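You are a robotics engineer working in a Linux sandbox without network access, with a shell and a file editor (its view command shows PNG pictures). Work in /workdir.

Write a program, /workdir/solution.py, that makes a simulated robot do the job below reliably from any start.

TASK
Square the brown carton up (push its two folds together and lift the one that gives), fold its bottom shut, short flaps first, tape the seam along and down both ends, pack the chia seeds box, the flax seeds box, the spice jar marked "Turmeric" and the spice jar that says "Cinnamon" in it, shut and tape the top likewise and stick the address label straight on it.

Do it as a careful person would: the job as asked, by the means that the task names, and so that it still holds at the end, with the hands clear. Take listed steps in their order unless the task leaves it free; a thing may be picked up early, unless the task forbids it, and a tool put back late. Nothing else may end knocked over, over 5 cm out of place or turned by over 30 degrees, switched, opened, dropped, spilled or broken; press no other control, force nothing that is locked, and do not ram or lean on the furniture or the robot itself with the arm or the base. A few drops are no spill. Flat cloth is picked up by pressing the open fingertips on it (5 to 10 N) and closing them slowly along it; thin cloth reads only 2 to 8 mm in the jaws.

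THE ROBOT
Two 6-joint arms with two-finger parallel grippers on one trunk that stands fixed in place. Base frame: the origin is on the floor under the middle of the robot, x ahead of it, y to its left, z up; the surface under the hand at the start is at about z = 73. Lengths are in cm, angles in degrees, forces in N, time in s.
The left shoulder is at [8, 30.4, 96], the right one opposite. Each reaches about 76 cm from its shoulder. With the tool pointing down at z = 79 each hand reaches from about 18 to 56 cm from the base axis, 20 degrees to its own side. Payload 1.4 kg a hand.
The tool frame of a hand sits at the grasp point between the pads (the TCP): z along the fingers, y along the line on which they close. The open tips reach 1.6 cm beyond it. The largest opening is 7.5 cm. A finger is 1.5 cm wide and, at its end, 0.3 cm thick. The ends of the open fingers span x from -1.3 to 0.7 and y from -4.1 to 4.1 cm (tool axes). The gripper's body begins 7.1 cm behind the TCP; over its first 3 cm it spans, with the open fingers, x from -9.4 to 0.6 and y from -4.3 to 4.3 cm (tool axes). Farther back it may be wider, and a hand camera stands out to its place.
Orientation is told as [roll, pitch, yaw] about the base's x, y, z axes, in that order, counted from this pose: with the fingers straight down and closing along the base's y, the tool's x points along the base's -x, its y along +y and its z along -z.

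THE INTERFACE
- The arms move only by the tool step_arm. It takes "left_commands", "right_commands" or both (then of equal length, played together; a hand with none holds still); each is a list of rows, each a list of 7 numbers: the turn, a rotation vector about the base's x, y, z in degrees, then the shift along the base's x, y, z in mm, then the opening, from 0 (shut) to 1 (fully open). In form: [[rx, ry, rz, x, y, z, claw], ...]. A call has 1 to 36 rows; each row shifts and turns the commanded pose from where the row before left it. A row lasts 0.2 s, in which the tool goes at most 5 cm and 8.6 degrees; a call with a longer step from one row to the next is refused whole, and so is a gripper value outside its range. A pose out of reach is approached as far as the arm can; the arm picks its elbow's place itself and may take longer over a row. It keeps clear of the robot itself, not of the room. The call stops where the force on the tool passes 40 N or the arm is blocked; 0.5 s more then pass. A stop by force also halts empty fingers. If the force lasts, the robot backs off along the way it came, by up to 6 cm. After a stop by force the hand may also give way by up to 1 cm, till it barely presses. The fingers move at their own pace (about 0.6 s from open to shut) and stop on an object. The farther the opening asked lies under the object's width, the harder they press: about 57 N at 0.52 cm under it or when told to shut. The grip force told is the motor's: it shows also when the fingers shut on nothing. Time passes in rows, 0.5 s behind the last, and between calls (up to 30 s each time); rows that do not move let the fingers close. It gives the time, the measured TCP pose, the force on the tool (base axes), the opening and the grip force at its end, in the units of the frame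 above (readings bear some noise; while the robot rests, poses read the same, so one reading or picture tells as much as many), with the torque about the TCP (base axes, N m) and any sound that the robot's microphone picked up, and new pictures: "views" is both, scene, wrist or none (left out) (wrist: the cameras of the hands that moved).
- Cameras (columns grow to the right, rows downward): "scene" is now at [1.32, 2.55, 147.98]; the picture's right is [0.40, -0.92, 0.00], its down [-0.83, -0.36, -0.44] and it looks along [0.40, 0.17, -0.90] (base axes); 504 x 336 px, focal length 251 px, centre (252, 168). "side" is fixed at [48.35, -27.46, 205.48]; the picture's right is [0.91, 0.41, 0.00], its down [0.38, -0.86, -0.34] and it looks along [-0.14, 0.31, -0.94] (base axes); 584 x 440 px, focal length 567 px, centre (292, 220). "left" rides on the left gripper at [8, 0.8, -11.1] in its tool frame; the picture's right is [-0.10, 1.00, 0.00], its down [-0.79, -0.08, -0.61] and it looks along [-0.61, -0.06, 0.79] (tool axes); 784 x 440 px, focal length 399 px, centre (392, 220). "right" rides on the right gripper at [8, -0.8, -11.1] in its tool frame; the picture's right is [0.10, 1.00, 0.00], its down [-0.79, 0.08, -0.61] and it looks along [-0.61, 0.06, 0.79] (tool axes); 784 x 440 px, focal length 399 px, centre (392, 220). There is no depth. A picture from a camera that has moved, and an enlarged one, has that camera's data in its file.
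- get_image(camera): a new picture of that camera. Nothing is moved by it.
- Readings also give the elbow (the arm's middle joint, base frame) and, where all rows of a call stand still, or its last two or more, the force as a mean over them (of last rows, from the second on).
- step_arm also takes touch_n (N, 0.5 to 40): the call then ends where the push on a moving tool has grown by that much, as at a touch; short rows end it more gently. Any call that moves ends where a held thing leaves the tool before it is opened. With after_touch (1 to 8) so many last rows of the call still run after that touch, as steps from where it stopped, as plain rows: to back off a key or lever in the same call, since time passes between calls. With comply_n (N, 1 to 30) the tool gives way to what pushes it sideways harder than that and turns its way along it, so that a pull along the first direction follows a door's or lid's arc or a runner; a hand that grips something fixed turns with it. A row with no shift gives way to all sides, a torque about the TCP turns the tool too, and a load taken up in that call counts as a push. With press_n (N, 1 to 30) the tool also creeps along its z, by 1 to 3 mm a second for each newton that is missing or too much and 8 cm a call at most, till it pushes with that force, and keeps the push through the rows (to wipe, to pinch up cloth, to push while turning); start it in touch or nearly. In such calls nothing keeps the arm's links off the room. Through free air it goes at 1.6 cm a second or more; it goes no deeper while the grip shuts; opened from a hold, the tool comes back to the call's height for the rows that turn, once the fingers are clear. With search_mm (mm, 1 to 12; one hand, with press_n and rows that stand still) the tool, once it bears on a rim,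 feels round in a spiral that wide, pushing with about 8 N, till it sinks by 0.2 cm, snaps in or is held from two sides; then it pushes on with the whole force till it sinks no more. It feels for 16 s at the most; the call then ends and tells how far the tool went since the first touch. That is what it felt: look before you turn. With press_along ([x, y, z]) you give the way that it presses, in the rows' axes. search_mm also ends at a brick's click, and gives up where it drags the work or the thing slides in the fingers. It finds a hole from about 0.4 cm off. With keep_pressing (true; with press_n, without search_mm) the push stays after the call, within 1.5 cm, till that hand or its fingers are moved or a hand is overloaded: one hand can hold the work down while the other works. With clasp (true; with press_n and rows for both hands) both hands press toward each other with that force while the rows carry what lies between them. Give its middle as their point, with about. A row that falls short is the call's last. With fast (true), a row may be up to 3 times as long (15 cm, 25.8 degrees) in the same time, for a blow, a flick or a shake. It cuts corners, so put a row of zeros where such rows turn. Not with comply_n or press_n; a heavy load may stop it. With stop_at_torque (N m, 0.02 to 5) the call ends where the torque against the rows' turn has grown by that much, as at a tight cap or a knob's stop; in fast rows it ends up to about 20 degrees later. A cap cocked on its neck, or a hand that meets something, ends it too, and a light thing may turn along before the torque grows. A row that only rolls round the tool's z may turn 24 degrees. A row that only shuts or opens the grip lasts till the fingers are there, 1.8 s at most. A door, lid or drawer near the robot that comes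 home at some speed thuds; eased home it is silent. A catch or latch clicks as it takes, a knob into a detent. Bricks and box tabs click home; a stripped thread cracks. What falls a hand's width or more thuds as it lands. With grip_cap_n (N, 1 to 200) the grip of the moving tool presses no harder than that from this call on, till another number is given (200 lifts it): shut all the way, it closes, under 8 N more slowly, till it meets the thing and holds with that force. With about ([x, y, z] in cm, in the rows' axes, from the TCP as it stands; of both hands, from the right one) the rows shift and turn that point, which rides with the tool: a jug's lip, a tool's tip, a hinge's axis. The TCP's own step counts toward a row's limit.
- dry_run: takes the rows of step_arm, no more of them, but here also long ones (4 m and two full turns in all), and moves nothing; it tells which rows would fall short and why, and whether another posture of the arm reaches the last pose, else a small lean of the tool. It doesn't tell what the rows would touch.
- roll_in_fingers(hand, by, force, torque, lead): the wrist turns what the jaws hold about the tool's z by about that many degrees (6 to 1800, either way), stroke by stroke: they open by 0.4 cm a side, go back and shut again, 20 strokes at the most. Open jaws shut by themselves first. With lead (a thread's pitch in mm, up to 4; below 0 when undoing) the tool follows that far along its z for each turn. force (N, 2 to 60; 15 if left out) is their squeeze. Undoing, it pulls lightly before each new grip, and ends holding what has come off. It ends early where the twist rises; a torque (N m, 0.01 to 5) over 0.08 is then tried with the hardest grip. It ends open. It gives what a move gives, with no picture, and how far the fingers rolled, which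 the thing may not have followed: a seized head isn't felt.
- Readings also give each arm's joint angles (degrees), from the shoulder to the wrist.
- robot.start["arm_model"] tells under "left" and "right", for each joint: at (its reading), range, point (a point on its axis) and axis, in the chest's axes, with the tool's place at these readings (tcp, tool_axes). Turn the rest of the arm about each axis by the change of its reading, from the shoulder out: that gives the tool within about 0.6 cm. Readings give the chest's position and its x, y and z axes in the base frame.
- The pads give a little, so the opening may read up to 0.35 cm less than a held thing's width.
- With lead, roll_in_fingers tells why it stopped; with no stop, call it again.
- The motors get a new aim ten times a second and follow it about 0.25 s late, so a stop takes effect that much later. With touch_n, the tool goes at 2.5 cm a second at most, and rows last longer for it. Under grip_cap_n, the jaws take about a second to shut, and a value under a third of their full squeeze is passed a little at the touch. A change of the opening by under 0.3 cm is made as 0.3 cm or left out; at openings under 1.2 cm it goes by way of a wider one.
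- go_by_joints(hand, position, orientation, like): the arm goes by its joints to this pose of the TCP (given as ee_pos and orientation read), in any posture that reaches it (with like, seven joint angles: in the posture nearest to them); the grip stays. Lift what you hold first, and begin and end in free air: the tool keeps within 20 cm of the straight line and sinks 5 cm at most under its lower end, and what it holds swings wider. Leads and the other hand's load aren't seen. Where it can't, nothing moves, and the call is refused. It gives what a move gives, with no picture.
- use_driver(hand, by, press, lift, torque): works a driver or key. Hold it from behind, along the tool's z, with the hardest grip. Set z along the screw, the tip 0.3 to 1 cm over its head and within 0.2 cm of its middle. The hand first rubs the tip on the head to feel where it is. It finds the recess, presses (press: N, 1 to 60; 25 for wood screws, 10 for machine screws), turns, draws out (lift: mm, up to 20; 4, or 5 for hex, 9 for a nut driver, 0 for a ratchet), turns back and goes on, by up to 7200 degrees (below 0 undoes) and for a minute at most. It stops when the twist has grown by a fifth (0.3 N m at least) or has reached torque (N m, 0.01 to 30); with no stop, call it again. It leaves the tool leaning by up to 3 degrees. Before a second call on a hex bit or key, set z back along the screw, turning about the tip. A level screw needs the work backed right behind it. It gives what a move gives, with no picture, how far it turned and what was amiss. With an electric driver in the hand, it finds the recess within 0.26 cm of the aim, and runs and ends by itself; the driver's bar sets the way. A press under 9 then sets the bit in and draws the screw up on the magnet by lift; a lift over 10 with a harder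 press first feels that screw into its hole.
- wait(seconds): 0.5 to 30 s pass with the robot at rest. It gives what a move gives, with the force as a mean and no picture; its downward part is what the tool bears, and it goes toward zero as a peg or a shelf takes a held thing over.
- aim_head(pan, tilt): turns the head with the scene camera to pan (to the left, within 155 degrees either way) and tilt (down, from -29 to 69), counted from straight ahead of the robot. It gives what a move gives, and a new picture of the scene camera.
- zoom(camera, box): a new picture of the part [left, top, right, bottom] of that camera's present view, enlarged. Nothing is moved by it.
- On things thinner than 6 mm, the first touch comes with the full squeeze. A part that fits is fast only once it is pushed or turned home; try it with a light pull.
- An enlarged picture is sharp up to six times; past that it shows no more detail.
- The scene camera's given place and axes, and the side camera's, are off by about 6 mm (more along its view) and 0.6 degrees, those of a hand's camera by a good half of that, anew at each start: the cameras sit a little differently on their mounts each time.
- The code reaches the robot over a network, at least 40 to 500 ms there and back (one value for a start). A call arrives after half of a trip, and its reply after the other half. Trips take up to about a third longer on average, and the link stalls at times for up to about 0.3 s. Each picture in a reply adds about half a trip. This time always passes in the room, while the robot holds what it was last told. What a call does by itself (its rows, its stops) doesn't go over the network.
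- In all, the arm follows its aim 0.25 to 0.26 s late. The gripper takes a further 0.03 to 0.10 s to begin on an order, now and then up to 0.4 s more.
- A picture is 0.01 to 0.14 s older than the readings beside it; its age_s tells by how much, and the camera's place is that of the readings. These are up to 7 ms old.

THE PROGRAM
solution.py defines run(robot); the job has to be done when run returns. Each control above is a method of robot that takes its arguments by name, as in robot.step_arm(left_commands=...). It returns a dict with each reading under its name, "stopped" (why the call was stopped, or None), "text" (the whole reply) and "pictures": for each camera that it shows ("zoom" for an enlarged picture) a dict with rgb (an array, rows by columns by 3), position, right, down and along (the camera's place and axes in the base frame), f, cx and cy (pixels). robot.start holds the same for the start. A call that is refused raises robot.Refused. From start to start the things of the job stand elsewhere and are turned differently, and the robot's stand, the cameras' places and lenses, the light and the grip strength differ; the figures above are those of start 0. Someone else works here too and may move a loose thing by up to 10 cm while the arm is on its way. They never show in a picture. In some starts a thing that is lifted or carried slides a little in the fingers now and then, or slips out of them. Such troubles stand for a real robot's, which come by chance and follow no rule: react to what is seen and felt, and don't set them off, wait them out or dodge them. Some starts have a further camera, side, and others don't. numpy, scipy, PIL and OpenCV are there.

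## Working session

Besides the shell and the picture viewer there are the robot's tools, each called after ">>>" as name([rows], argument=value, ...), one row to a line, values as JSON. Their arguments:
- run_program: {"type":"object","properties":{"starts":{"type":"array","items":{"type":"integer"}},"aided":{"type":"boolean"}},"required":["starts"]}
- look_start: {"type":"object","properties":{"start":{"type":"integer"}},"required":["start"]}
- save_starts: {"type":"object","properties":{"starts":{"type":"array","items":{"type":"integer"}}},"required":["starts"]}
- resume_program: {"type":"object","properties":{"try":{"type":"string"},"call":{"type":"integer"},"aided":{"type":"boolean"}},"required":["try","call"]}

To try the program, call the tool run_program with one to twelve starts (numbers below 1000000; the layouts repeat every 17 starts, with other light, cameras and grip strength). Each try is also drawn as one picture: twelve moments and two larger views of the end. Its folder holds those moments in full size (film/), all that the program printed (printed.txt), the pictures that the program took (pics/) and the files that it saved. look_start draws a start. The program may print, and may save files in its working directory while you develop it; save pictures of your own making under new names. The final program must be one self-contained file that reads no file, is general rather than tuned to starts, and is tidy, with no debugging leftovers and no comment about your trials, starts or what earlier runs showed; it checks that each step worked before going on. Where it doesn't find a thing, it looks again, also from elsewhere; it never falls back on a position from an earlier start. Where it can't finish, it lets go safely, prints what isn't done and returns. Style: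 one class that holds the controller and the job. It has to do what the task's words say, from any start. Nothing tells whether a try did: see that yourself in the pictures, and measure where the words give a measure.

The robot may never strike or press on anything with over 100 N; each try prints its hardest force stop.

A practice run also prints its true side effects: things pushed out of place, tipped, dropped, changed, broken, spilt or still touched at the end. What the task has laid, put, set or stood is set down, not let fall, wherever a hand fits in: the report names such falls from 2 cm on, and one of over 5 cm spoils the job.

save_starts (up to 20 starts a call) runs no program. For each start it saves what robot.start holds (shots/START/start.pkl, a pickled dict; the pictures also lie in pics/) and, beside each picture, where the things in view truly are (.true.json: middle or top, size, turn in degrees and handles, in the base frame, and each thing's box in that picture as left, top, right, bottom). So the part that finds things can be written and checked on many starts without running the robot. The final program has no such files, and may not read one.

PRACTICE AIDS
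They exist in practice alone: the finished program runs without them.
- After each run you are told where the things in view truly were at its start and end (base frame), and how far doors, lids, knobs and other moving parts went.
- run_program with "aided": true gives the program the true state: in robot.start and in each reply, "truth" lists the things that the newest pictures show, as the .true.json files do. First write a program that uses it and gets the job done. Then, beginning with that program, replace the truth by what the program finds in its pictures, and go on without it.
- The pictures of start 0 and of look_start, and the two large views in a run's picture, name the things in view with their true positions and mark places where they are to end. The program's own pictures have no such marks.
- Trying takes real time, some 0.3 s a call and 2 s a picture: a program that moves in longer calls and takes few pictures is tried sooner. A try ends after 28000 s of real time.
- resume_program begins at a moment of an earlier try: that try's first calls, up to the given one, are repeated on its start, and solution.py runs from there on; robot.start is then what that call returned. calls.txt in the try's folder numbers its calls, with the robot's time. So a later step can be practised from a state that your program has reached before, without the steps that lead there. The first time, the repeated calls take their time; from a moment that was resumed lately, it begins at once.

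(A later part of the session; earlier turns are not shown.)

```bash
cd /workdir && cat src/e_calibrate.py | head -100; cat tools/mock3.py dev/mockmore.py dev/m1.py; cat S.py; ls runs/063*; 
```

```text
    def touch_table(self, hand):
        """The joint angles read while the shut fingertips rest on the table, at two bare spots."""
        spots = np.column_stack(grid(np.arange(max(self.table_edge + 3, 28), 58, 1.), np.arange(-40, 5, 1.), [TABLE]))
        room = np.min([box_distance(spots, solid) for solid in self.obstacles(['table', 'robot', 'room'])], 0)
        spots, touches = spots[room > 1.5], []
        for wish in (30, -18 + 8 * SIDE[hand]), (50, -18 + 8 * SIDE[hand]):
            near = spots[np.linalg.norm(spots[:, :2] - wish, axis=1).argsort()[:120:4]]
            index, roll, lean = grid(np.arange(len(near)), np.arange(0, 360, 45), [0, 20, 35])
            out = unit(near[index] * (1, 1, 0) - (6, 30 * SIDE[hand], 0))
            grips = tool(out * sin(lean)[:, None] - np.outer(cos(lean), Z), out, near[index]) @ turn(Z, roll)
            above, down = self.choose('touch the table', hand, shift([4 * Z, 0 * Z]) @ grips[:, None], self.obstacles(['table']),
                                      index / 30 + lean / 30, opening=0, tips=4)
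            self.travel(hand, above, 0, hold=0)
            self.move(hand, shift(Z) @ down, pushing(shift(-.4 * Z) @ down, -2 * Z), step=.6, hold=2)
            self.note('touch', self.fingertip(hand))
            touches.append((hand, inverse(hand, self.read_pose(hand))[0]))
            self.move(hand, above, hold=0)
        self.park(hand)
        return touches

    def calibrate(self, reference, views, touches=()):
        """Finds the errors of the head camera and of both arms from the table's pattern in all their pictures."""
        per_arm = [1, 1.5, 1.5, 3, 2, 5, .08, .12, .4, .3, 1.2, .6, .5, .6, 1, 0, .45, .45, .45, .35, .35, .35]
        spread = np.array([.7, .7, 1.2, .6, .6, .6] + 2 * per_arm)
        angles = {hand: inverse(hand, np.array([view['read'] for view in views if view['hand'] == hand]))[0]
                  for hand in SIDE}
        mounts = np.array([np.linalg.inv(view['read']) @ camera_pose(view) for view in views])

        def slip(values, about):
            return shift(values[:3] + about) @ pose(spin(values[3:6])) @ shift(-np.array(about))

        def unpack(values):
            values = values * spread
            return slip(values, (0, 0, 0)), {
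                hand: (part[:10], slip(part[10:], (6, 30 * SIDE[hand], 92)), slip(part[16:], (8, 0, -11)))
                for hand, part in zip(SIDE, values[6:].reshape(2, -1))}

        def cameras(values):
            head_error, arms = unpack(values)
            hands = [base @ forward(hand, angles[hand] + self.joint_error(hand, angles[hand], errors))[0] @ mount
                     for hand, (errors, base, mount) in arms.items()]
            return seen_from(reference, camera_pose(reference) @ head_error), np.concatenate(hands) @ mounts

        def lowest_point(values, hand, read):
            errors, base, _ = unpack(values)[1][hand]
            frame = base @ forward(hand, read + self.joint_error(hand, read, errors))[0]
            return corners(box(frame, (-.7, -.3, 0), (.6, .3, TIP)))[:, 2].min() - TABLE

        def misfit(values, tolerance):
            head, eyes = cameras(values)
            way = (eyes[which, :3, :3] @ directions[..., None])[..., 0]
            spots = eyes[which, :3, 3] + way * ((heights - eyes[which, 2, 3]) / way[:, 2])[:, None]
            apart = (firmness @ (spots - on_level(head, targets, heights))[:, :2, None])[..., 0] / pitch
            return np.r_[(apart / (1 + (apart**2).sum(1, keepdims=True) / tolerance**2)**.38).ravel(), values * 1.5,
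                         [60 * lowest_point(values, *touch) for touch in touches]]

        values = np.zeros(len(spread))
        for pitch, half, reach in ((.35, 17, 20), (.25, 16, 9), (.14, 18, 6), (.11, 20, 4)):
            head, eyes = cameras(values)
            points = table_grid((12, -62), (82, 26), pitch, TABLE)
            for panel in carton_panels(self.carton).values():
                over = box_distance(points * (1, 1, 0) + panel[0][2, 3] * Z, panel) < .4
                points[over, 2] = np.maximum(points[over, 2], panel[0][2, 3] + BOARD / 2)
            image = top_view(head, points)
            if pitch < .2:
                raised = abs(self.paleness(image) - .1) > .55
                image[cv2.dilate(raised.astype(np.uint8), np.ones((7, 7))) > 0] = np.nan
            pattern, found = grain(image), []
            for k, view in enumerate(views):
                centres, radii = hand_balls(FULL_OPENING)
                picture = dict(seen_from(view, eyes[k]),
                               balls=(apply(eyes[k] @ np.linalg.inv(mounts[k]), centres), radii * 1.2 + .6))
                image = top_view(picture, points)
                image[np.linalg.norm(points - picture['position'], axis=-1) > 50] = np.nan
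                found += [(k, (points[i, j] - eyes[k, :3, 3]) @ eyes[k, :3, :3], points[i, j, 2],
                           project(head, points[i, j] + np.r_[offset * pitch, 0]), firm)
                          for i, j, offset, firm in match_patches(grain(image), pattern, half, reach)]
            if len(found) < 60:
                raise Trouble('the hand cameras show too little of the table')
            which, directions, heights, targets, firmness = map(np.array, zip(*found))
            for tolerance in (8, 2) if reach > 15 else (1,):
                values = least_squares(misfit, values, args=(tolerance,), ftol=1e-4, max_nfev=25).x
        left_over = np.linalg.norm(misfit(values, 99)[:2 * len(which)].reshape(-1, 2), axis=1) * pitch
        if any(np.median(left_over[(which < len(angles['left'])) == left]) > .15 for left in (True, False)):
            raise Trouble('the pictures of head and hands do not agree')
        self.note('cal', np.median(left_over), values[:6] * spread[:6], np.array([lowest_point(values, *touch) for touch in touches]))
        self.head_error, arms = unpack(values)
        for hand in SIDE:
            self.errors[hand], self.base_error[hand], self.mount_error[hand] = arms[hand]
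            self.aim[hand] = self.hand_pose(hand), np.zeros(6)

    def paleness(self, image):
        """0 for the table's wood, about .35 for the carton and 1 for the trays."""
        return (image[..., 1] - self.wood[1]) / .57
"""runs a dev function against a robot that only follows its commands; vision is replaced by the stored overview"""
import sys; sys.path.insert(0,'/workdir')
from S import *
class M:
    def __init__(s,start):
        s.st=pickle.load(open(f'/workdir/shots/{start}/start.pkl','rb')); s.t=0
        s.P={h:(np.array(s.st[h+'_ee_pos']),Rotation.from_euler('xyz',s.st[h+'_orientation'],degrees=True).as_matrix()@DOWN) for h in SIDE}; s.w={'left':7.49,'right':7.49}; s.start=s.rep()
    def rep(s):
        p=s.st['pictures']; r={'stopped':None,'text':'','truth':[],'clock':s.t,'pictures':dict(p,zoom=p['scene'])}
        for h,(p,R) in s.P.items(): r.update({h+'_ee_pos':p,h+'_orientation':Rotation.from_matrix(R@DOWN).as_euler('xyz',degrees=True),h+'_contact_force':[0,0,0],h+'_ft_torque':[0,0,0],h+'_gripper_width':s.w[h]})
        return r
    def step_arm(s,**k):
        for h in s.P:
            rows=k.get(h+'_commands',[]); assert len(rows)<=36
            for r in rows:
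                assert np.linalg.norm(r[:3])<8.6 and np.linalg.norm(r[3:6])<50
                p,R=s.P[h]; s.P[h]=(p+np.array(r[3:6])/10,Rotation.from_rotvec(r[:3],degrees=True).as_matrix()@R); s.w[h]=7.49*r[6]
        s.t+=.8+.2*max(len(k.get(h+'_commands',[])) for h in SIDE); return s.rep()
    def __getattr__(s,n): return lambda **k:s.rep()
class Mock(Dev):
    def __init__(s,start):
        super().__init__(M(start)); s.s=start
        f=f'/tmp/mock{start}.pkl'
        if not os.path.exists(f):
            o=latest(start,'overview'); s.head=o; s.park(); s.take_tone_of_wood(o); s.find_furniture(o); super().find_flat_carton(o); super().find_gun(o)
            for n in THINGS: super().find_thing(n,o)
            del s.solids['unknown']; d={k:v for k,v in s.__dict__.items() if k in('solids','things','carton','wood','table_edge')}; d['head']=dict(o,rgb=o['rgb'][:9,:9],fields={}); pickle.dump(d,open(f,'wb'))
        else: s.park()
        s.__dict__.update(pickle.load(open(f,'rb')))
    def survey(s): pass
    def mark(s,tag): pass
    def mine(s,*a): pass
    def tell(s,*a,**k): pass
    def note(s,*a):
        if s.verbose: super().note(*a)
    def overview(s): return {}
    def take_flap(s,hand,way,gap): s.travel(hand,way[0],gap); s.move(hand,way[1]); s.grip(hand,.3)
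    def snap(s,*a): pass
    def look(s,*a,**k): return {}
    def find_flat_carton(s,p): pass
    def find_gun(s,p): pass
    def find_thing(s,*a): pass
    def measure_carton(s,*a,**k): s.park(); return 1
    def feel_for_strip(s,e,o): s.move('left',e); return e
if os.path.exists('/workdir/dev/mockmore.py'): exec(open('/workdir/dev/mockmore.py').read())
if __name__=='__main__':
    src=open(sys.argv[1]).read().replace('Dev(robot)','robot').replace('b.verbose = True','b.verbose = VERB'); VERB=len(sys.argv)==3; exec(src)
    for st in map(int,sys.argv[2:]):
        b=Mock(st); t=time.time()
        try: run(b); print(st,'mock ok t=%.0f cpu=%.0f'%(b.robot.t,time.time()-t))
        except Trouble as e: print(st,'TROUBLE',e,[f.name for f in traceback.extract_tb(sys.exc_info()[2])[2:]])
def stand(s, x=39.5, y=-16, yaw=-90, upper=(0,0,0,0), lower=(0,0,0,0)):
    s.carton = dict(frame=standing(x, y, yaw, 84.3 if lower[0] < 45 else TABLE + HEIGHT/2 + BOARD), skew=90, upper=np.array(upper, float), lower=np.array(lower, float))
Mock.stand = stand
Mock.pin_strip = lambda s, e, o: (s.move('left', e), e)[1]
Mock.check_thing = lambda s, n, h: np.zeros(3)
Mock.measure_gun = lambda s: 1
def run(robot):
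    b = Dev(robot); b.verbose = True
    ob = b.best; R = []
    def best(what, r, cost=0):
        R.append('%s %.1f' % (what.split()[0] + what.split()[-1], r.max())); return ob(what, r, cost)
    b.best = best
    try:
        P = b.free_place(44.5, -17, -48); R.append(str(P))
        b.stand(*P, upper=(90,) * 4)
        b.tumble_carton((50, b.free_place(46, -16, -90)[1]))
        b.park()
        P = b.free_place(34.5, -11, -100); R.append(str(P))
        b.stand_up(*P); b.park()
        for n in PLACES: b.pack(n)
        b.fold_short_flaps(102)
    finally: print(*R)
"""from S import * : the program's code for offline work"""
import glob as _g, sys as _s
_src=''.join(open(f).read() for f in sorted(_g.glob('/workdir/src/[a-y]_*.py')))+'\n\nSTATE=None\n'+open('/workdir/dev/wrap.py').read()
open('/tmp/S_src.py','w').write(_src)
exec(compile(_src,'/tmp/S_src.py','exec'))
import glob, json, os, sys
from PIL import Image
def loadpic(f):
    d=json.load(open(f.replace('.png','.json')))
    d={k:(np.array(v) if isinstance(v,list) else v) for k,v in d.items()}
    d['rgb']=np.array(Image.open(f).convert('RGB')); return d
def sheet(ims,cols,scale=1,out='/workdir/view/a.png'):
    ims=[cv2.resize(i,None,fx=scale,fy=scale,interpolation=cv2.INTER_AREA if scale<1 else cv2.INTER_CUBIC) for i in ims]
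    ims=[i if i.ndim==3 else np.dstack([i]*3) for i in ims]
    h=max(i.shape[0] for i in ims); w=max(i.shape[1] for i in ims); rows=-(-len(ims)//cols)
    M=np.zeros((h*rows,w*cols,3),np.uint8)
    for k,i in enumerate(ims): M[k//cols*h:k//cols*h+i.shape[0],k%cols*w:k%cols*w+i.shape[1]]=i
    Image.fromarray(M).save(out)
def label(im,t): 
    im=np.ascontiguousarray(im); cv2.putText(im,str(t),(3,22),0,.8,(0,0,0),4); cv2.putText(im,str(t),(3,22),0,.8,(255,255,0),2); return im
if os.path.exists('/workdir/view/a.png'): os.remove('/workdir/view/a.png')
def truth(s):
    T={}
    for f in glob.glob(f'/workdir/shots/{s%17}/pics/*.true.json'):
        for t in json.load(open(f))['things']:
            if t not in T.setdefault(t['name'],[]) and all(t.get('centre')!=u.get('centre') for u in T[t['name']]): T[t['name']].append(t)
    return T
def latest(s,name): return fetch(sorted(glob.glob(f'/workdir/runs/*_start{s}/{name}.pkl'))[-1])
def draw(pic,model,values,im=None,col=(0,255,255),crop=3):
    im=pic['rgb'].copy() if im is None else im; edges,solids=model(np.array(values,float))
    P=np.concatenate([np.linspace(a,b,max(2,int(np.linalg.norm(b-a)/.45))) for a,b in edges])
    P=P[~hidden(pic['position'],P,solids+pic.get('solids',[]),pic.get('balls'))]; uv=project(pic,P)
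    for u,v in uv:
        if 0<=u<im.shape[1]-1 and 0<=v<im.shape[0]-1: im[int(round(v)),int(round(u))]=col; 
    if crop is None: return im
    m=crop*pic['f']/80; lo=np.maximum(uv.min(0)-m,0).astype(int); hi=(uv.max(0)+m).astype(int)
    return im[lo[1]:hi[1],lo[0]:hi[0]]
class Still:
    def __init__(s,start): s.start=pickle.load(open(f'/workdir/shots/{start%17}/start.pkl','rb'))
calls.txt
film
film.png
pics
printed.txt
solution.py
st_0276_laid.pkl
st_0286_tumbled.pkl
st_0298_stood.pkl
st_0312_chia.pkl
st_0327_flax.pkl
st_0341_turm.pkl
st_0355_cinn.pkl
```

```bash
cd /workdir && cat runs/063_start5/printed.txt | cut -c1-330 | tail -40; ls runs/063_start5/pics | tail -30
```

```text
  taped q=0.28 at [ 44.9  -17.34  84.3 ] yaw -47.4 skew 90 up [90. 89. 90. 88.] [276]  C=[40.0, -22.0, 84.4] yaw -47.0 tilt 90 frontB=90 rightB=90
[276] laid t=768 real=24 cpu=2
  take hold of the carton ok 45/288  why left #170 1.00: margin 10@10 q=[26. 63. 40. 42. 51. 13.] jump 56 room 1.3@2 (solid 1.3 ball 13/63 at [ 36. -10.  89.] box [ 39. -11.  84.] [6.5 0.2 4.4]) z=[ 0.62 -0.46 -0.64] x=[-0.78 -0.42 -0.47]
  take hold of the carton ok 23/288  why right #125 0.93: margin 25@0 q=[-18.  50.  69.  66.  45.  24.] jump 50 room 1.1@2 (solid 1.1 ball 15/63 at [ 48. -30.  86.] box [ 51. -24.  84.] [6.5 0.2 4.4]) z=[ 0.17  0.69 -0.7 ] x=[-0.76  0.55  0.36]
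  tumbled q=0.41 at [ 49.92 -15.66  79.85] yaw -94.5 skew 90 up [ 0. -0. -0.  0.] [286]  C=[50.0, -15.8, 86.5] yaw -95.0 tilt 180 backB=90 frontB=90 leftB=90 rightB=90 rightW=90
[286] tumbled t=801 real=57 cpu=4
  stand the carton up ok 16/730  why left #276 0.71: margin 7@0 q=[ 57.  45. 134. -83.  90. -81.] jump 20 room 0.8@0 (solid 0.8 ball 52/63 at [20.  7. 90.] box [-8.  0. 85.] [22.5 43.   4.8]) z=[ 0.54 -0.84 -0.11] x=[ 0.83  0.55 -0.14]
  stood q=0.35 at [ 33.64 -13.91  78.15] yaw -100.0 skew 90 up [-0. -2. -1.  1.] [297]  C=[40.4, -15.2, 78.0] yaw -100.0 tilt 90 frontB=90 rightB=90 rightW=90
[298] stood t=833 real=84 cpu=6
   chia seeds box True right 0.58 [-0.57 -0.   -0.82]
   check [-0.08 -0.05 -1.45] 0.49
   width 3.54 [-0.03  0.18 -0.02]
   down [ 0.01  0.43 -0.01]
  chia seeds box q=0.36 at [ 33.66 -13.93  78.15] yaw -99.9 skew 90 up [-0. -2. -1.  2.] [312]  C=[40.4, -15.2, 78.0] yaw -100.0 tilt 90 rightW=90
[('chia ', [35.9, -15.9, 77.3], 8), ('flax ', [36.7, 4.7, 77.2], 0), ('spice', [28.4, 15.4, 77.0], 0), ('spice', [28.2, 4.9, 77.0], 0)]
[312] chia t=871 real=118 cpu=8
   flax seeds box True right 0.34 [-0.5  -0.   -0.87]
   check [-0.33  0.2  -0.75] 0.01
   width 3.51 [ 0.04  0.12 -0.15]
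   down [ 0.12  0.31 -0.12]
  flax seeds box q=0.36 at [ 33.67 -13.92  78.15] yaw -100.0 skew 90 up [-1. -2. -0.  2.] [327]  C=[40.4, -15.2, 78.0] yaw -100.0 tilt 90 rightW=90
[('chia ', [35.9, -15.9, 77.3], 8), ('flax ', [36.6, -11.1, 77.4], 0), ('spice', [28.4, 15.4, 77.0], 0), ('spice', [28.2, 4.9, 77.0], 0)]
[327] flax t=911 real=153 cpu=11
   turmeric jar True right 0.68 [-0.17 -0.   -0.98]
   check [0.33 0.06 0.05] 0.46
   width 3.85 [-0.02  0.13 -0.15]
   down [ 0.18  0.23 -0.22]
  turmeric jar q=0.36 at [ 33.67 -13.92  78.15] yaw -100.0 skew 90 up [-1. -2. -0.  2.] [341]  C=[40.4, -15.2, 78.0] yaw -100.0 tilt 90 rightW=90
[('chia ', [35.9, -15.9, 77.3], 8), ('flax ', [36.6, -11.1, 77.4], 0), ('spice', [30.4, -15.2, 77.1], 11), ('spice', [28.2, 4.9, 77.0], 0)]
[341] turm t=949 real=188 cpu=13
   cinnamon jar True left 0.31 [-0.26 -0.   -0.97]
   check [ 0.38 -0.04  0.03] 0.38
   width 3.82 [ 0.07 -0.11  0.04]
   down [1.77 0.31 0.93]
  cinnamon jar q=0.36 at [ 30.96 -14.92  78.15] yaw -102.8 skew 90 up [-1. -1. -1.  2.] [355]  C=[37.6, -16.5, 78.0] yaw -103.0 tilt 90 rightB=90 rightW=90
[('chia ', [33.3, -16.6, 77.3], 6), ('flax ', [35.5, -12.3, 77.4], 0), ('spice', [27.4, -13.5, 75.6], 88), ('spice', [30.2, -7.9, 77.2], 0)]
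[355] cinn t=987 real=230 cpu=16
351_scene.json
351_scene.png
352_zoom.json
352_zoom.png
355_right.json
355_right.png
365_zoom.json
365_zoom.png
366_scene.json
366_scene.png
370_right.json
370_right.png
380_zoom.json
380_zoom.png
381_scene.json
381_scene.png
384_right.json
384_right.png
394_zoom.json
394_zoom.png
395_scene.json
395_scene.png
398_left.json
398_left.png
408_zoom.json
408_zoom.png
409_scene.json
409_scene.png
410_zoom.json
410_zoom.png
```

```bash
cd /workdir && cat > /tmp/map1.py <<'E'
import sys; sys.argv=['x']; exec(open('/workdir/tools/mock3.py').read().split("if __name__")[0])
b=Mock(5)
P=b.free_place(34.5,-11,-100); print(P)
b.stand(*P,lower=(90,)*4)
obs=b.obstacles(['table']+list(THINGS)+[('lower',w) for w in range(4)])
lifts,shares=np.array([HEIGHT+FLAP+1.2,13,9,5,2.5,0]),np.array([1,.85,.65,.45,.28,.12])
for hand,side in SIDE.items():
  print(hand)
  for n in (3,2,1,0,-1,-2,-3):
    row=[]
    for e in (-5.5,-4.5,-3.5,-2,0,2,3.5,4.5,5.5):
        heading,lean,tilt=grid(np.arange(-180,180,15),np.arange(-20,41,5),[0,15,28,40])
        fingers=-np.outer(sin(lean),X)-np.outer(cos(lean),Z)
        grip=tool(fingers,X,(GOODS_HEIGHT-1)*Z+.9*fingers)
        places=carton_top(b.carton)@standing(e,n,heading,-HEIGHT)
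        axis=np.cross(unit((places[0,:3,3]-(6,30*side,0))*(1,1,0)),Z)
        low=shift(np.outer(lifts,Z)+places[:,None,:3,3])@turn(axis,np.outer(tilt,shares),6.5*Z)@pose(places[:,None,:3,:3])
        r=b.rate(hand,low@grip[:,None],obs,opening=4.8,other=())-tilt/400
        k=r.argmax(); row.append('%4.1f %4d %3d %2d|'%(r[k],heading[k],lean[k],tilt[k]))
    print('%2d'%n,*row)
E
time python3 /tmp/map1.py
```

```text
[  34.5  -15.5 -100. ]
left
 3 -0.1  150 -10 28| -0.2  150  -5 40| -0.1  120  10 28| -0.1  -90  35  0| -0.2  -90  40 40| -0.2  -90  40 40| -0.2  -90  40 40| -0.3 -120  40 28| -0.6 -165  40  0|
 2  0.1  165  -5 40|  0.0  150   5 15|  0.1  -75  40  0|  0.1 -105  40  0|  0.1 -105  40  0|  0.1 -105  40  0|  0.1 -105  40  0| -0.3 -135  40  0| -0.6 -135  40 15|
 1  0.5  165   5 15|  0.5  165   5 15|  0.5 -180  20 40|  0.5  -90  35  0|  0.5 -180  20 40|  0.4  -90  35 15|  0.3 -105  35 15| -0.1 -105  40 40| -0.4 -135  40 28|
 0  0.8 -180  10 15|  0.8 -180  15 15|  0.8 -180  20 15|  0.9  -90  30 15|  0.9  -90  30 15|  0.9  -90  30 15|  0.5  -90  25 40| -0.3 -120  40  0| -0.4  -15 -15 15|
-1  0.1 -165   5 15|  0.3 -180  25  0|  0.3  -90  25  0|  0.9  -90  20 28|  0.9  -90  20 28|  0.9  -90  20 28|  0.5  -90  20 40| -0.3  -15 -20 15| -0.4  -15 -20 15|
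-2 -0.1 -150   0 15| -0.2 -135  10 15|  0.3  -90  25  0|  1.0  -90  15 15|  1.0  -90  15 15|  0.9  -90  15 28|  0.5  -90  15 40| -0.1  -30  -5 28| -0.2  -30 -10 28|
-3 -0.3 -135  -5 28| -0.3 -135   0 15|  0.1 -105   5 15|  1.0  -90  10 15|  1.0  -90  10 15|  0.7  -90  10 28|  0.2  -90  10 40| -0.1  -30 -20 15| -0.1  -30 -20 15|
right
 3 -0.5   60  20  0| -0.3  -60  40 28| -0.1  -90  35  0| -0.1  -90  35  0|  0.0   60  10 15| -0.0   45   0  0|  0.1   30 -20  0|  0.1   30 -20  0|  0.1   30 -20  0|
 2 -0.5 -180 -15  0| -0.3  -45  40  0|  0.1  -90  35 40|  0.1  -90  35 40|  0.1   60  15  0|  0.1   30   0  0|  0.2   15 -15 28|  0.3   15 -20 28|  0.3   15 -20 28|
 1 -0.3 -165  15 28| -0.1  -60  40  0|  0.3  -75  35 15|  0.5  -90  35  0|  0.5  -90  35  0|  0.5  -90  35  0|  0.6   15  -5  0|  0.6   15  -5  0|  0.6   15  -5  0|
 0  0.2 -165   5 28|  0.2 -165   5 28|  0.4  -90  25 40|  0.9  -90  30 15|  0.9  -90  30 15|  1.0    0   0  0|  1.0    0   0  0|  1.0    0   0  0|  1.0    0  -5  0|
-1  0.6 -165  -5  0|  0.6 -165  -5  0|  0.6 -165  -5  0|  1.0  -90  25  0|  1.0  -90  25  0|  1.0  -90  25  0|  0.6  -15  -5  0|  0.6  -15  -5  0|  0.6  -15  -5  0|
-2  0.2 -165 -20  0|  0.2 -165 -20  0|  0.5  -90  15 40|  1.0  -90  15 15|  1.0  -90  15 15|  1.0  -90  15 15|  0.3  -90  25  0|  0.1  -30   0  0|  0.1  -30   0  0|
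-3  0.1 -150 -20  0|  0.1 -150 -20  0|  0.4  -90   5 40|  1.0  -90  10  0|  1.0  -90  10  0|  1.0  -90  10  0|  0.3  -75  10  0| -0.0  -45   0  0| -0.0  -45   0  0|
real	0m35.475s
user	0m34.279s
sys	0m1.297s
```

```bash
cd /workdir && python3 - <<'E'
import re
p='src/c_control.py'; s=open(p).read()
s=s.replace('''    def travel(self, hand, goal''','''    def steer(self, hand, frames, step=1., limit=1.3):
        """Leads a hand through poses and makes up at each for what friction held it back by. Returns that correction."""
        correction = np.eye(4)
        for frame in frames:
            self.move(hand, frame @ correction, step=step, hold=2)
            lag = np.linalg.inv(self.hand_pose(hand)) @ frame
            self.note('steer', frame[:3, :3] @ lag[:3, 3], between(self.hand_pose(hand), frame))
            if np.linalg.norm(apply(lag, TIP * Z) - TIP * Z) > limit:
                raise Trouble(f'something is in the way of the {hand} hand')
            correction = correction @ lag
        return correction

    def travel(self, hand, goal''')
open(p,'w').write(s)
p='src/b_models.py'; s=open(p).read()
s=re.sub(r"PLACES = .*\n","PLACES = {'chia seeds box': (3.3, 2.4), 'flax seeds box': (-3.3, 2.4), 'turmeric jar': (3.3, -3.5), 'cinnamon jar': (-3.3, -3.5)}\n",s)
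open(p,'w').write(s)
p='src/k_pack.py'; s=open(p).read()
a=s.index('    def check_thing'); b=s.index('    def goods_plan')
s=s[:a]+'''    def check_thing(self, name, hand):
        """Looks at a thing with the head and with a hand close to it. Returns the shift from where it was thought to be."""
        known, model = self.things[name], THINGS[name][2]
        others = self.obstacles([name, 'table', 'trays', 'robot', 'room'])
        pictures = [dict(picture, solids=others) for picture in (self.hand_picture(hand), self.look(corners(self.solids[name][0])))]
        values, quality = fit_model(pictures, model, known, (.6, .6, 4)[:len(known)], (.4, .2, .1, .05))
        seen = sum(edge_points(picture, model, known, .05)[2] for picture in pictures)
        self.note('check', values - known, quality, seen)
        if seen > 12 and quality < .2 * seen / (seen + 10):
            raise Trouble(f'the {name} is no longer where it was')
        return np.r_[(values - known)[:2], 0] * (seen > 12)

'''+s[b:]
s=s.replace("[0] if jar else [1, 1.6]","[0] if jar else [1.6, 2]").replace("[0, .3], [0, 15, 28, 40])","[0, .25], [0, 15, 28, 40])").replace("opening=4.8","opening=4.6")
a=s.index('    def carry_goods')
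s=s[:a]+'''    def carry_goods(self, name, hand, grip, take, lowered):
        jar, way = name in JARS, lowered @ grip
        self.park(OTHER[hand])
        self.travel(hand, take[1], 6.2, hold=2)
        take = shift(self.check_thing(name, hand)) @ take
        self.steer(hand, [take[1], take[2]])
        self.grip(hand, 0, hold=7, grip_cap_n=20 if jar else 10)
        self.note('width', self.width(hand), self.fingertip(hand) - apply(take[2], TIP * Z))
        if not 3.1 < self.width(hand) < 4.4:
            raise Trouble('did not get hold of the ' + name)
        self.load[hand], self.solids[name] = goods_load(jar, grip), []
        self.move(hand, take[0], step=1.2, hold=0)
        self.travel(hand, way[0], hold=1)
        correction = self.steer(hand, [*way[1:-1], shift(.9 * Z) @ way[-1]], step=1.2)
        self.move(hand, shift(-.2 * Z) @ way[-1] @ correction, step=.5, hold=2)
        self.note('down', self.fingertip(hand) - apply(way[-1], TIP * Z))
        self.load[hand], self.solids[name] = None, [goods_solid(jar, lowered[-1])]
        self.things[name] = np.r_[lowered[-1, :2, 3], yaw_of(lowered[-1])]
        self.move(hand, way[-1] @ correction, opening=self.width(hand) + 1, hold=3)
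        self.move(hand, *way[-2::-1][:4], hold=0)
'''
open(p,'w').write(s)
E
cat > dev/t6.py <<'E'
def run(robot):
    b = Dev(robot); b.verbose = False
    def goods():
        T = np.linalg.inv(carton_top(b.carton))
        print([(t['name'][:5], apply(T, t['centre']).round(1).tolist(), t.get('tilt')) for t in b.truth if t['name'].endswith(('box', 'jar'))])
    for n in PLACES:
        b.pack(n); b.park(); b.mine(n, b.measure_carton(skew=0, flaps=3)); goods(); b.mark(n[:4])
    b.fold_short_flaps(102); b.mine('short', b.measure_carton(skew=0, flaps=(3, 10, 3, 10))); goods(); b.mark('short')
    b.place_carton(*b.free_place(44.5, -17, -48)); goods(); b.mark('placed')
    out = b.hold_short_flaps(); b.tell('held')
    b.fold_long_flap(FAR); b.move('right', *out); b.mine('far', b.measure_carton(flaps=(3, 5, 10, 5)))
    b.fold_long_flap(NEAR); b.mine('near', b.measure_carton(flaps=(10, 3, 5, 3))); b.mark('long')
    b.look_for_gun(); b.turn_gun_for_taping(); b.take_gun(1); b.mark('gun')
    print(b.tape_seam()); b.mark('taped')
    b.lay_gun(b.things['tape gun']); b.park(); b.mine('laid', b.measure_carton(skew=0)); goods(); b.mark('laid')
    b.snap(5); b.call('get_image', camera='side')
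E
cat >> dev/mockmore.py <<'E'
def _grip(s, hand, opening, hold=3, **o):
    r = CartonPacker.grip(s, hand, opening, hold, **o)
    if opening == 0 and 'grip_cap_n' in o: s.reading[hand + '_gripper_width'] = {10: 3.5, 20: 3.85, 200: 2.1}.get(o['grip_cap_n'], .3)
    return r
Mock.grip = _grip
Mock.steer = lambda s, hand, frames, **o: (s.move(hand, *frames), np.eye(4))[1]
E
time python3 tools/mock3.py dev/m1.py 0 1 2 3 4 5 6 7 8 9 10 11 12 13 2>&1 | grep -v why | cut -c1-250
```

```text
[ 44. -16. -48.] takecarton 1.0 takecarton 1.0 [  34.5  -11.  -100. ] standup 1.0 packbox 0.5 packbox 1.0 packbox 0.5 packjar 0.4 packjar 0.4 foldflaps 1.0 foldflaps 1.0
0 mock ok t=246 cpu=5
[ 44.5 -17.  -48. ] takecarton 1.0 takecarton 1.0 [  34.5  -11.  -100. ] standup 1.0 packbox 0.5 packbox 0.5 packjar 0.2 packjar 0.4 foldflaps 1.0 foldflaps 1.0
1 mock ok t=217 cpu=4
[ 44.5 -17.  -48. ] takecarton 1.0 takecarton 0.9 [  34.5  -11.  -100. ] standup 1.0 packbox 0.3 packbox 0.5 packjar 0.7 packjar 0.4 foldflaps 1.0 foldflaps 1.0
2 mock ok t=230 cpu=4
[ 44.5 -17.  -48. ] takecarton 1.0 takecarton 1.0 [  39.  -15. -100.] standup 1.0 packbox 0.2 packbox 0.5 packjar 1.0 packjar -0.2
3 TROUBLE found no way to pack the turmeric jar ['pack', 'best', 'best', 'best']
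[ 46.5 -17.  -48. ] takecarton 1.0 takecarton 0.9 [  43.5  -11.  -100. ] standup 0.8 packbox 0.2 packbox 0.5 packjar 0.1 packjar 0.3 foldflaps 1.0 foldflaps 1.0
4 mock ok t=214 cpu=3
[ 44.5 -17.  -48. ] takecarton 1.0 takecarton 1.0 [  34.5  -15.5 -100. ] standup 1.0 packbox 0.5 packbox 0.5 packjar 0.7 packjar 0.7 foldflaps 1.0 foldflaps 1.0
5 mock ok t=237 cpu=4
[ 44.5 -17.  -48. ] takecarton 1.0 takecarton 1.0 [  34.5  -13.  -100. ] standup 1.0 packbox 0.5 packbox 0.5 packjar 0.4 packjar 0.4 foldflaps 1.0 foldflaps 1.0
6 mock ok t=210 cpu=4
[ 44.5 -17.  -48. ] takecarton 1.0 takecarton 1.0 [  34.5  -11.  -100. ] standup 1.0 packbox 0.5 packbox 0.5 packjar 0.4 packjar 0.7 foldflaps 1.0 foldflaps 1.0
7 mock ok t=236 cpu=4
[ 44.5 -21.  -48. ] takecarton 1.0 takecarton 0.9 [  35.5  -21.  -100. ] standup 0.9 packbox 0.5 packbox 0.4 packjar 0.7 packjar 0.7 foldflaps 1.0 foldflaps 1.0
8 mock ok t=224 cpu=3
[ 44.5 -17.  -48. ] takecarton 1.0 takecarton 1.0 [  34.5  -14.5 -100. ] standup 1.0 packbox 0.5 packbox 0.5 packjar 0.7 packjar 0.4 foldflaps 1.0 foldflaps 1.0
9 mock ok t=233 cpu=4
[ 44.5 -18.  -48. ] takecarton 1.0 takecarton 0.9 [  34.5  -17.5 -100. ] standup 1.0 packbox 0.5 packbox 0.5 packjar 0.7 packjar 0.7 foldflaps 1.0 foldflaps 1.0
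10 mock ok t=233 cpu=3
[ 44.5 -17.  -48. ] takecarton 1.0 takecarton 1.0 [  34.5  -11.  -100. ] standup 1.0 packbox 0.5 packbox 0.5 packjar 0.4 packjar 0.4 foldflaps 1.0 foldflaps 1.0
11 mock ok t=217 cpu=4
[ 44.5 -17.  -48. ] takecarton 1.0 takecarton 0.9 [  34.5  -11.  -100. ] standup 1.0 packbox 0.5 packbox 0.5 packjar 0.4 packjar 0.4 foldflaps 1.0 foldflaps 1.0
12 mock ok t=209 cpu=4
[ 44.5 -17.  -48. ] takecarton 1.0 takecarton 0.9 [  39.  -11. -100.] standup 1.0 packbox 0.5 packbox 0.5 packjar 1.0 packjar 0.4 packjar 0.4 foldflaps 1.0 foldflaps 1.0
13 mock ok t=247 cpu=4
real	0m54.545s
user	0m53.283s
sys	0m1.412s
```

```bash
cd /workdir && python3 - <<'E'
import re
p='src/b_models.py'; s=open(p).read()
s=s.replace('''def packet_model(values):
    return outline([slab(standing(*values, TRAY_FLOOR),''','''def packet_model(values, floor=TRAY_FLOOR):
    return outline([slab(standing(*values, floor),''')
s=s.replace('''def jar_model(values):
    frame = standing(*values[:2], 0, TRAY_FLOOR)''','''def jar_model(values, floor=TRAY_FLOOR):
    frame = standing(*values[:2], 0, floor)''')
s=s.replace('''def feeder_model(values):
    """The label, whose free end points along x, and the feeder under it."""
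    frame = standing(*values, LABEL_LEVEL)''','''def feeder_model(values, floor=TRAY_FLOOR):
    """The label, whose free end points along x, and the feeder under it."""
    frame = standing(*values, floor + FEEDER_HEIGHT)''')
s=s.replace("LABEL_SIZE, LABEL_LEVEL = (9., 5.8), TRAY_FLOOR + 7.5","LABEL_SIZE, FEEDER_HEIGHT = (9., 5.8), 7.5")
s=s.replace("(-9.75, -6, -7.5)","(-9.75, -6, -FEEDER_HEIGHT)")
s=s.replace("'label': (LABEL_LEVEL,","'label': (TRAY_FLOOR + FEEDER_HEIGHT,")
open(p,'w').write(s)

p='src/f_survey.py'; s=open(p).read()
s=s.replace('''    def find_thing(self, name, picture):''','''    def floor_at(self, x, y):
        """The level on which things stand at these places."""
        points = np.stack(np.broadcast_arrays(x, y, TRAY_FLOOR), -1)
        return np.where(box_distance(points.reshape(-1, 3), self.solids['trays'][0]) < 0, TRAY_FLOOR, TABLE).reshape(np.shape(x))

    def place_of(self, name):
        """A frame in the middle of a thing's foot."""
        x, y, yaw = self.things[name]
        return standing(x, y, yaw, self.floor_at(x, y))

    def model_of(self, name, near):
        floor = self.floor_at(*near[:2])
        return lambda values: THINGS[name][2](values, floor)

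    def note_thing(self, name, values):
        self.things[name] = values
        self.solids[name] = (self.model_of(name, values)(values)[1] if name == 'label'
                             else [goods_solid(name in JARS, self.place_of(name))])

    def find_thing(self, name, picture):''')
s=s.replace("fit_model([dict(picture, solids=others)], model, (*points[i, :2], yaws[k]), (.6, .6, 8), (.3, .15, .08))",
"fit_model([dict(picture, solids=others)], self.model_of(name, points[i]),\n                                        (*points[i, :2], yaws[k]), (.6, .6, 8), (.3, .15, .08))")
s=s.replace('''        self.things[name] = values
        self.solids[name] = [slab(standing(*values, TRAY_FLOOR), (4.1, 4.1), 7.3)] if model is jar_model else model(values)[1]
''','''        self.note_thing(name, values)
''')
open(p,'w').write(s)

p='src/k_pack.py'; s=open(p).read()
s=s.replace("known, model = self.things[name], THINGS[name][2]","known, model = self.things[name], self.model_of(name, self.things[name])")
s=s.replace("(.6, .6, 4)[:len(known)]","(.6, .6, 4)")
s=s.replace("        x, y, yaw = np.r_[self.things[name], 0][:3]\n","")
s=s.replace("standing(x, y, yaw + np.arange(0, 360, 15 if jar else 180), TRAY_FLOOR)","self.place_of(name) @ turn(Z, np.arange(0, 360, 15 if jar else 180))")
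s=s.replace("'lowered': lowered[last], 'cost'","'lowering': lowering[last], 'lowered': lowered[last], 'cost'")
a=s.index('    def nearing_plans'); b=s.index('    def carry_goods')
s=s[:a]+'''    def nearing_plans(self, name, packer):
        """Ways to stand one of the goods on a free spot from which a hand can pack it."""
        x, y = grid(np.arange(self.table_edge + 4, 60, 1.), np.arange(-25, 45, 1.))
        points = np.column_stack([x, y, 0 * x + TABLE + 5])
        tray, half = self.solids['trays'][0]
        off_rim = abs(box_distance(points, (tray, half + 99 * Z)))
        room = np.min([box_distance(points, solid) for solid in self.obstacles(['table', 'trays', 'robot', name])], 0)
        offsets = points - (6, 30 * SIDE[packer], 0)
        radius, heading = np.hypot(*offsets.T[:2]), np.degrees(np.arctan2(offsets[:, 1], offsets[:, 0]))
        in_carton = np.linalg.norm(points - self.carton['frame'][:3, 3], axis=1) < 15
        cost = np.maximum(radius - 38, 30 - radius) + 9 * (np.maximum(6 - room, 0) + np.maximum(4 - off_rim, 0) + 9 * in_carton)
        index, twist = grid(np.argsort(cost + np.hypot(x - self.things[name][0], y - self.things[name][1]) / 3)[:36:3],
                            np.arange(0, 360, 15) if name in JARS else [0, 180, 15, 195, -15, 165])
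        frames = standing(x[index], y[index], heading[index] + twist, self.floor_at(x[index], y[index]))
        obstacles = self.obstacles(['table', 'trays', name])
        return [self.goods_plan(hand, name, lean, 0, shift(np.outer([8, 2.5, 0], Z)) @ frames[:, None], obstacles, cost[index] / 50)
                for hand in SIDE for lean in range(-45, 46, 15)]

    def pack(self, name):
        """Takes one of the goods and stands it in the carton, by way of a handier spot if need be."""
        for attempt in range(2):
            plans = self.packing_plans(name)
            direct = attempt or max(plan['rating'] for plan in plans) > .15
            if not direct:
                plans = self.nearing_plans(name, max(plans, key=lambda plan: plan['lowering'] + .1 * SIDE[plan['hand']])['hand'])
            plan = plans[self.best('pack the ' + name, *np.array([(plan['rating'], plan['cost']) for plan in plans]).T)]
            self.note(name, direct, plan['hand'], plan['rating'], plan['grip'][:3, 2], plan['lowered'][-1, :3, 3])
            self.carry_goods(name, plan['hand'], plan['grip'], plan['take'], plan['lowered'])
            if direct:
                return

'''+s[b:]
open(p,'w').write(s)
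E
rm -f /tmp/mock*.pkl; time python3 tools/mock3.py dev/m1.py 0 1 3 4 13 2>&1 | grep -v why | cut -c1-250;  python3 tools/mock3.py dev/m1.py 3 | grep -E "True|False" | cut -c1-200
```

```text
[ 44. -16. -48.] takecarton 1.0 takecarton 1.0 [  34.5  -11.  -100. ] standup 1.0 packbox 0.5 packbox 1.0 packbox 0.5 packjar 0.4 packjar 0.4 foldflaps 1.0 foldflaps 1.0
0 mock ok t=246 cpu=5
[ 44.5 -17.  -48. ] takecarton 1.0 takecarton 1.0 [  34.5  -11.  -100. ] standup 1.0 packbox 0.5 packbox 0.5 packjar 0.2 packjar 0.4 foldflaps 1.0 foldflaps 1.0
1 mock ok t=217 cpu=4
[ 44.5 -17.  -48. ] takecarton 1.0 takecarton 1.0 [  39.  -15. -100.] standup 1.0 packbox 0.2 packbox 0.5 packjar 1.0 packjar 0.2 packjar 0.7 foldflaps 1.0 foldflaps 1.0
3 mock ok t=249 cpu=4
[ 46.5 -17.  -48. ] takecarton 1.0 takecarton 0.9 [  43.5  -11.  -100. ] standup 0.8 packbox 0.2 packbox 0.5 packjar 1.0 packjar 0.7 packjar 0.3 foldflaps 1.0 foldflaps 1.0
4 mock ok t=252 cpu=4
[ 44.5 -17.  -48. ] takecarton 1.0 takecarton 0.9 [  39.  -11. -100.] standup 1.0 packbox 0.5 packbox 0.5 packjar 1.0 packjar 0.7 packjar 0.4 foldflaps 1.0 foldflaps 1.0
13 mock ok t=257 cpu=5
   chia seeds box True left 0.22 [-0.5  -0.   -0.87] [ 40.91 -18.83  73.7 ]
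   flax seeds box True left 0.50 [-0.57 -0.   -0.82] [ 41.94 -12.17  73.7 ]
   turmeric jar False left 1.00 [-0.26 -0.   -0.97] [35.  13.  73.5]
   cinnamon jar True right 0.71 [-0.17 -0.   -0.98] [ 36.08 -11.39  73.7 ]
real	0m47.952s
user	1m7.625s
sys	0m0.926s
```

```bash
cd /workdir && sed -i "s/key=lambda plan: plan\['lowering'\] + .1 \* SIDE\[plan\['hand'\]\])/key=lambda plan: plan['lowering'])/" src/k_pack.py && time python3 tools/mock3.py dev/m1.py 0 3 4 13 2>&1 | grep -v why | cut -c1-250; ./build dev/t6.py runs/063_start5/st_0298_stood.pkl
```

```text
[ 44. -16. -48.] takecarton 1.0 takecarton 1.0 [  34.5  -11.  -100. ] standup 1.0 packbox 0.5 packbox 1.0 packbox 0.5 packjar 0.4 packjar 0.4 foldflaps 1.0 foldflaps 1.0
0 mock ok t=246 cpu=5
[ 44.5 -17.  -48. ] takecarton 1.0 takecarton 1.0 [  39.  -15. -100.] standup 1.0 packbox 0.2 packbox 0.5 packjar 1.0 packjar 0.2 packjar 0.7 foldflaps 1.0 foldflaps 1.0
3 mock ok t=249 cpu=4
[ 46.5 -17.  -48. ] takecarton 1.0 takecarton 0.9 [  43.5  -11.  -100. ] standup 0.8 packbox 0.2 packbox 0.5 packjar 1.0 packjar 0.7 packjar 0.3 foldflaps 1.0 foldflaps 1.0
4 mock ok t=252 cpu=5
[ 44.5 -17.  -48. ] takecarton 1.0 takecarton 0.9 [  39.  -11. -100.] standup 1.0 packbox 0.5 packbox 0.5 packjar 1.0 packjar 0.7 packjar 0.4 foldflaps 1.0 foldflaps 1.0
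13 mock ok t=257 cpu=5
real	0m19.753s
user	0m19.402s
sys	0m0.544s
```

>>> resume_program(try="063_start5", call=298, aided=true)

```text
start 5: the program ran to its end; ended at 1327 s after 188 calls; force stops 0; side effects: none; picture: runs/064_start5/film.png
truly, at the start (base frame, cm): brown carton middle [34.4, -13.4, 73.2], turned -92.0 degrees; chia seeds box middle [36.9, 15.4, 77.2], turned -87.0 degrees; brown carton inside top [30.2, -13.3, 79.8], turned -92.0 degrees; flax seeds box middle [36.7, 4.7, 77.2], turned -96.0 degrees; spice jar middle [28.4, 15.4, 77.0], turned -81.0 degrees; spice jar middle [28.2, 4.9, 77.0], turned -99.0 degrees; address label middle [46.9, 10.1, 81.0], turned -91.0 degrees; lid middle [28.4, 15.4, 79.9], turned -81.0 degrees; lid middle [28.2, 4.9, 79.9], turned -99.0 degrees; brown carton left wall middle [34.5, -10.9, 73.8], turned to 2.0 degrees (shut 90.0, open 0.0); brown carton left bottom flap middle [26.7, -10.7, 73.8], turned to 0.0 degrees (shut 90.0, open 0.0); brown carton front bottom flap middle [26.3, -13.2, 73.2], turned to 0.0 degrees (shut 90.0, open 0.0); brown carton left top flap middle [42.2, -11.1, 73.8], turned to 0.0 degrees (shut 90.0, open 0.0); parcel parts tray middle [40.8, 10.2, 73.4], turned -91.0 degrees; brown carton front top flap middle [42.5, -13.6, 73.2], turned to 0.0 degrees (shut 90.0, open 0.0); brown carton back wall middle [34.1, -26.4, 74.0], turned to 178.0 degrees (shut 90.0, open 0.0)
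truly, at the end (base frame, cm): brown carton middle [49.1, -13.5, 78.0], turned -49.0 degrees; brown carton inside top [44.0, -17.9, 73.8], turned -49.0 degrees; flax seeds box middle [44.0, -14.1, 77.4], turned 40.0 degrees; spice jar middle [39.5, -17.7, 77.2], turned -119.0 degrees; address label middle [46.9, 10.1, 81.0], turned -91.0 degrees; red tape gun middle [39.9, -51.9, 76.4], turned 15.0 degrees; parcel fittings tray middle [39.4, -48.6, 73.4], turned -93.0 degrees; brown carton back wall middle [39.0, -22.3, 78.0], turned to 90.3 degrees (shut 90.0, open 0.0); brown carton back top flap middle [41.5, -20.1, 82.8], turned to 90.3 degrees (shut 90.0, open 0.0); lid middle [42.3, -20.9, 80.0], turned -101.0 degrees
truly, parts that move: brown carton left wall turns from 90 (shut) to 0 (open) degrees: 2 at the start, 2 to 89.8 on the way, 89.7 at the end; brown carton left bottom flap turns from 90 (shut) to 0 (open) degrees: 0 at the start, 0 to 89.9 on the way, 89.6 at the end; brown carton front bottom flap turns from 90 (shut) to 0 (open) degrees: 0 at the start, 0 to 90.3 on the way, 90 at the end; brown carton left top flap turns from 90 (shut) to 0 (open) degrees: 0 at the start, 0 to 99.9 on the way, 89.9 at the end; brown carton front top flap turns from 90 (shut) to 0 (open) degrees: 0 at the start, -6.7 to 90.4 on the way, 90.3 at the end; brown carton back wall turns from 90 (shut) to 0 (open) degrees: 178 at the start, 90.3 to 178 on the way, 90.3 at the end; brown carton right bottom flap turns from 90 (shut) to 0 (open) degrees: 89.9 at the start, 89.6 to 89.9 on the way, 89.6 at the end; brown carton back bottom flap turns from 90 (shut) to 0 (open) degrees: 90.3 at the start, 90 to 90.3 on the way, 90 at the end
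chia ', [3.2, 2.6, -5.9], 0), ('flax ', [-2.8, 2.6, -5.9], 0), ('spice', [2.9, -3.1, -6.1], 0), ('spice', [-3.0, -3.2, -6.1], 0)]
[378] cinn t=1009 real=177 cpu=12
  short q=0.36 at [ 33.66 -13.92  78.15] yaw -100.2 skew 90 up [-1. 59. -1. 58.] [390]  C=[40.4, -15.2, 78.0] yaw -100.0 tilt 90 rightT=59 rightW=90
[('chia ', [3.2, 2.6, -5.9], 0), ('flax ', [-2.8, 2.6, -5.9], 0), ('spice', [2.9, -3.1, -6.1], 0), ('spice', [-3.0, -3.1, -6.1], 0)]
[390] short t=1058 real=221 cpu=13
  placed q=0.27 at [ 43.73 -17.65  78.15] yaw -49.8 skew 90 up [-1. 60. -1. 61.] [402]  C=[49.0, -13.5, 78.0] yaw -50.0 tilt 90 rightT=59
[('chia ', [3.2, 2.5, -5.9], 0), ('flax ', [-2.6, 2.4, -5.9], 0), ('spice', [2.2, -3.3, -6.2], 14), ('spice', [-2.8, -3.3, -6.1], 0)]
[402] placed t=1093 real=260 cpu=16
[406] held C=[49.0, -13.5, 78.0] yaw -50.0 tilt 90 backB=90 leftT=94 rightT=94
[413] folded C=[49.0, -13.5, 78.0] yaw -50.0 tilt 90 backB=90 frontT=75 leftT=94 rightT=94
  far q=0.32 at [ 43.82 -17.83  78.15] yaw -49.9 skew 91 up [ 1. 87. 40. 90.] [423]  C=[49.0, -13.6, 78.0] yaw -50.0 tilt 90
  fold a long flap ok 1/730  why left #26 -0.30: margin 9@7 q=[ 45.  57. 118. -81.  70.  75.] jump 15 room -0.4@7 (solid -0.4 ball 14/63 at [ 36. -12.  83.] box [ 40. -13.  82.] [6.3 0.2 3.2]) z=[ 0.43 -0.9  -0.07] x=[-0.88 -0.4  -0.25]
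[430] folded C=[48.9, -13.5, 78.0] yaw -49.0 tilt 90 backB=90 backT=74 frontT=39 leftB=90 leftT=88
  near q=0.38 at [ 43.82 -17.73  78.15] yaw -49.1 skew 91 up [41. 86. 39. 89.] [438]  C=[49.1, -13.5, 78.0] yaw -49.0 tilt 90 backT=41
[438] long t=1194 real=386 cpu=21
[447] gun t=1211 real=402 cpu=22
   gun [ 0.03 -0.06 -0.05 -0.42  1.18  0.1 ] 0.46
   roll [12.19  0.15 -5.81] 
   roll [ 9.98 -0.02 -5.41] heard: rip
   roll [10.03 -0.16 -1.  ] heard: snap, rip, rip
   roll [ 8.18 -0.01  1.14] 
   roll [ 1.9  -0.01  0.78] heard: rip, rip, rip
   roll [-8.14 -0.46  0.87] heard: rip, rip, rip, ripheard: rip, rip, rip
   roll [-11.25  -0.02  -1.1 ] 
   roll [-9.75 -0.9  -1.05] heard: rip
   roll [-9.69 -0.91 -4.99] heard: rip
   roll [-9.71 -0.5  -5.21] heard: snap, rip, snap, rip, snap, rip, snap
   roll [-13.51  -0.11   3.71] 
True
[475] taped t=1303 real=608 cpu=23
  laid q=0.29 at [ 43.9  -17.71  78.15] yaw -48.9 skew 91 up [90. 86. 90. 89.] [484]  C=[49.1, -13.5, 78.0] yaw -49.0 tilt 90 backT=90
[('chia ', [3.3, 2.5, -5.9], 0), ('flax ', [-2.6, 2.5, -5.9], 0), ('spice', [2.1, -3.2, -6.2], 14), ('spice', [-2.8, -3.3, -6.1], 0)]
[484] laid t=1326 real=638 cpu=25
```

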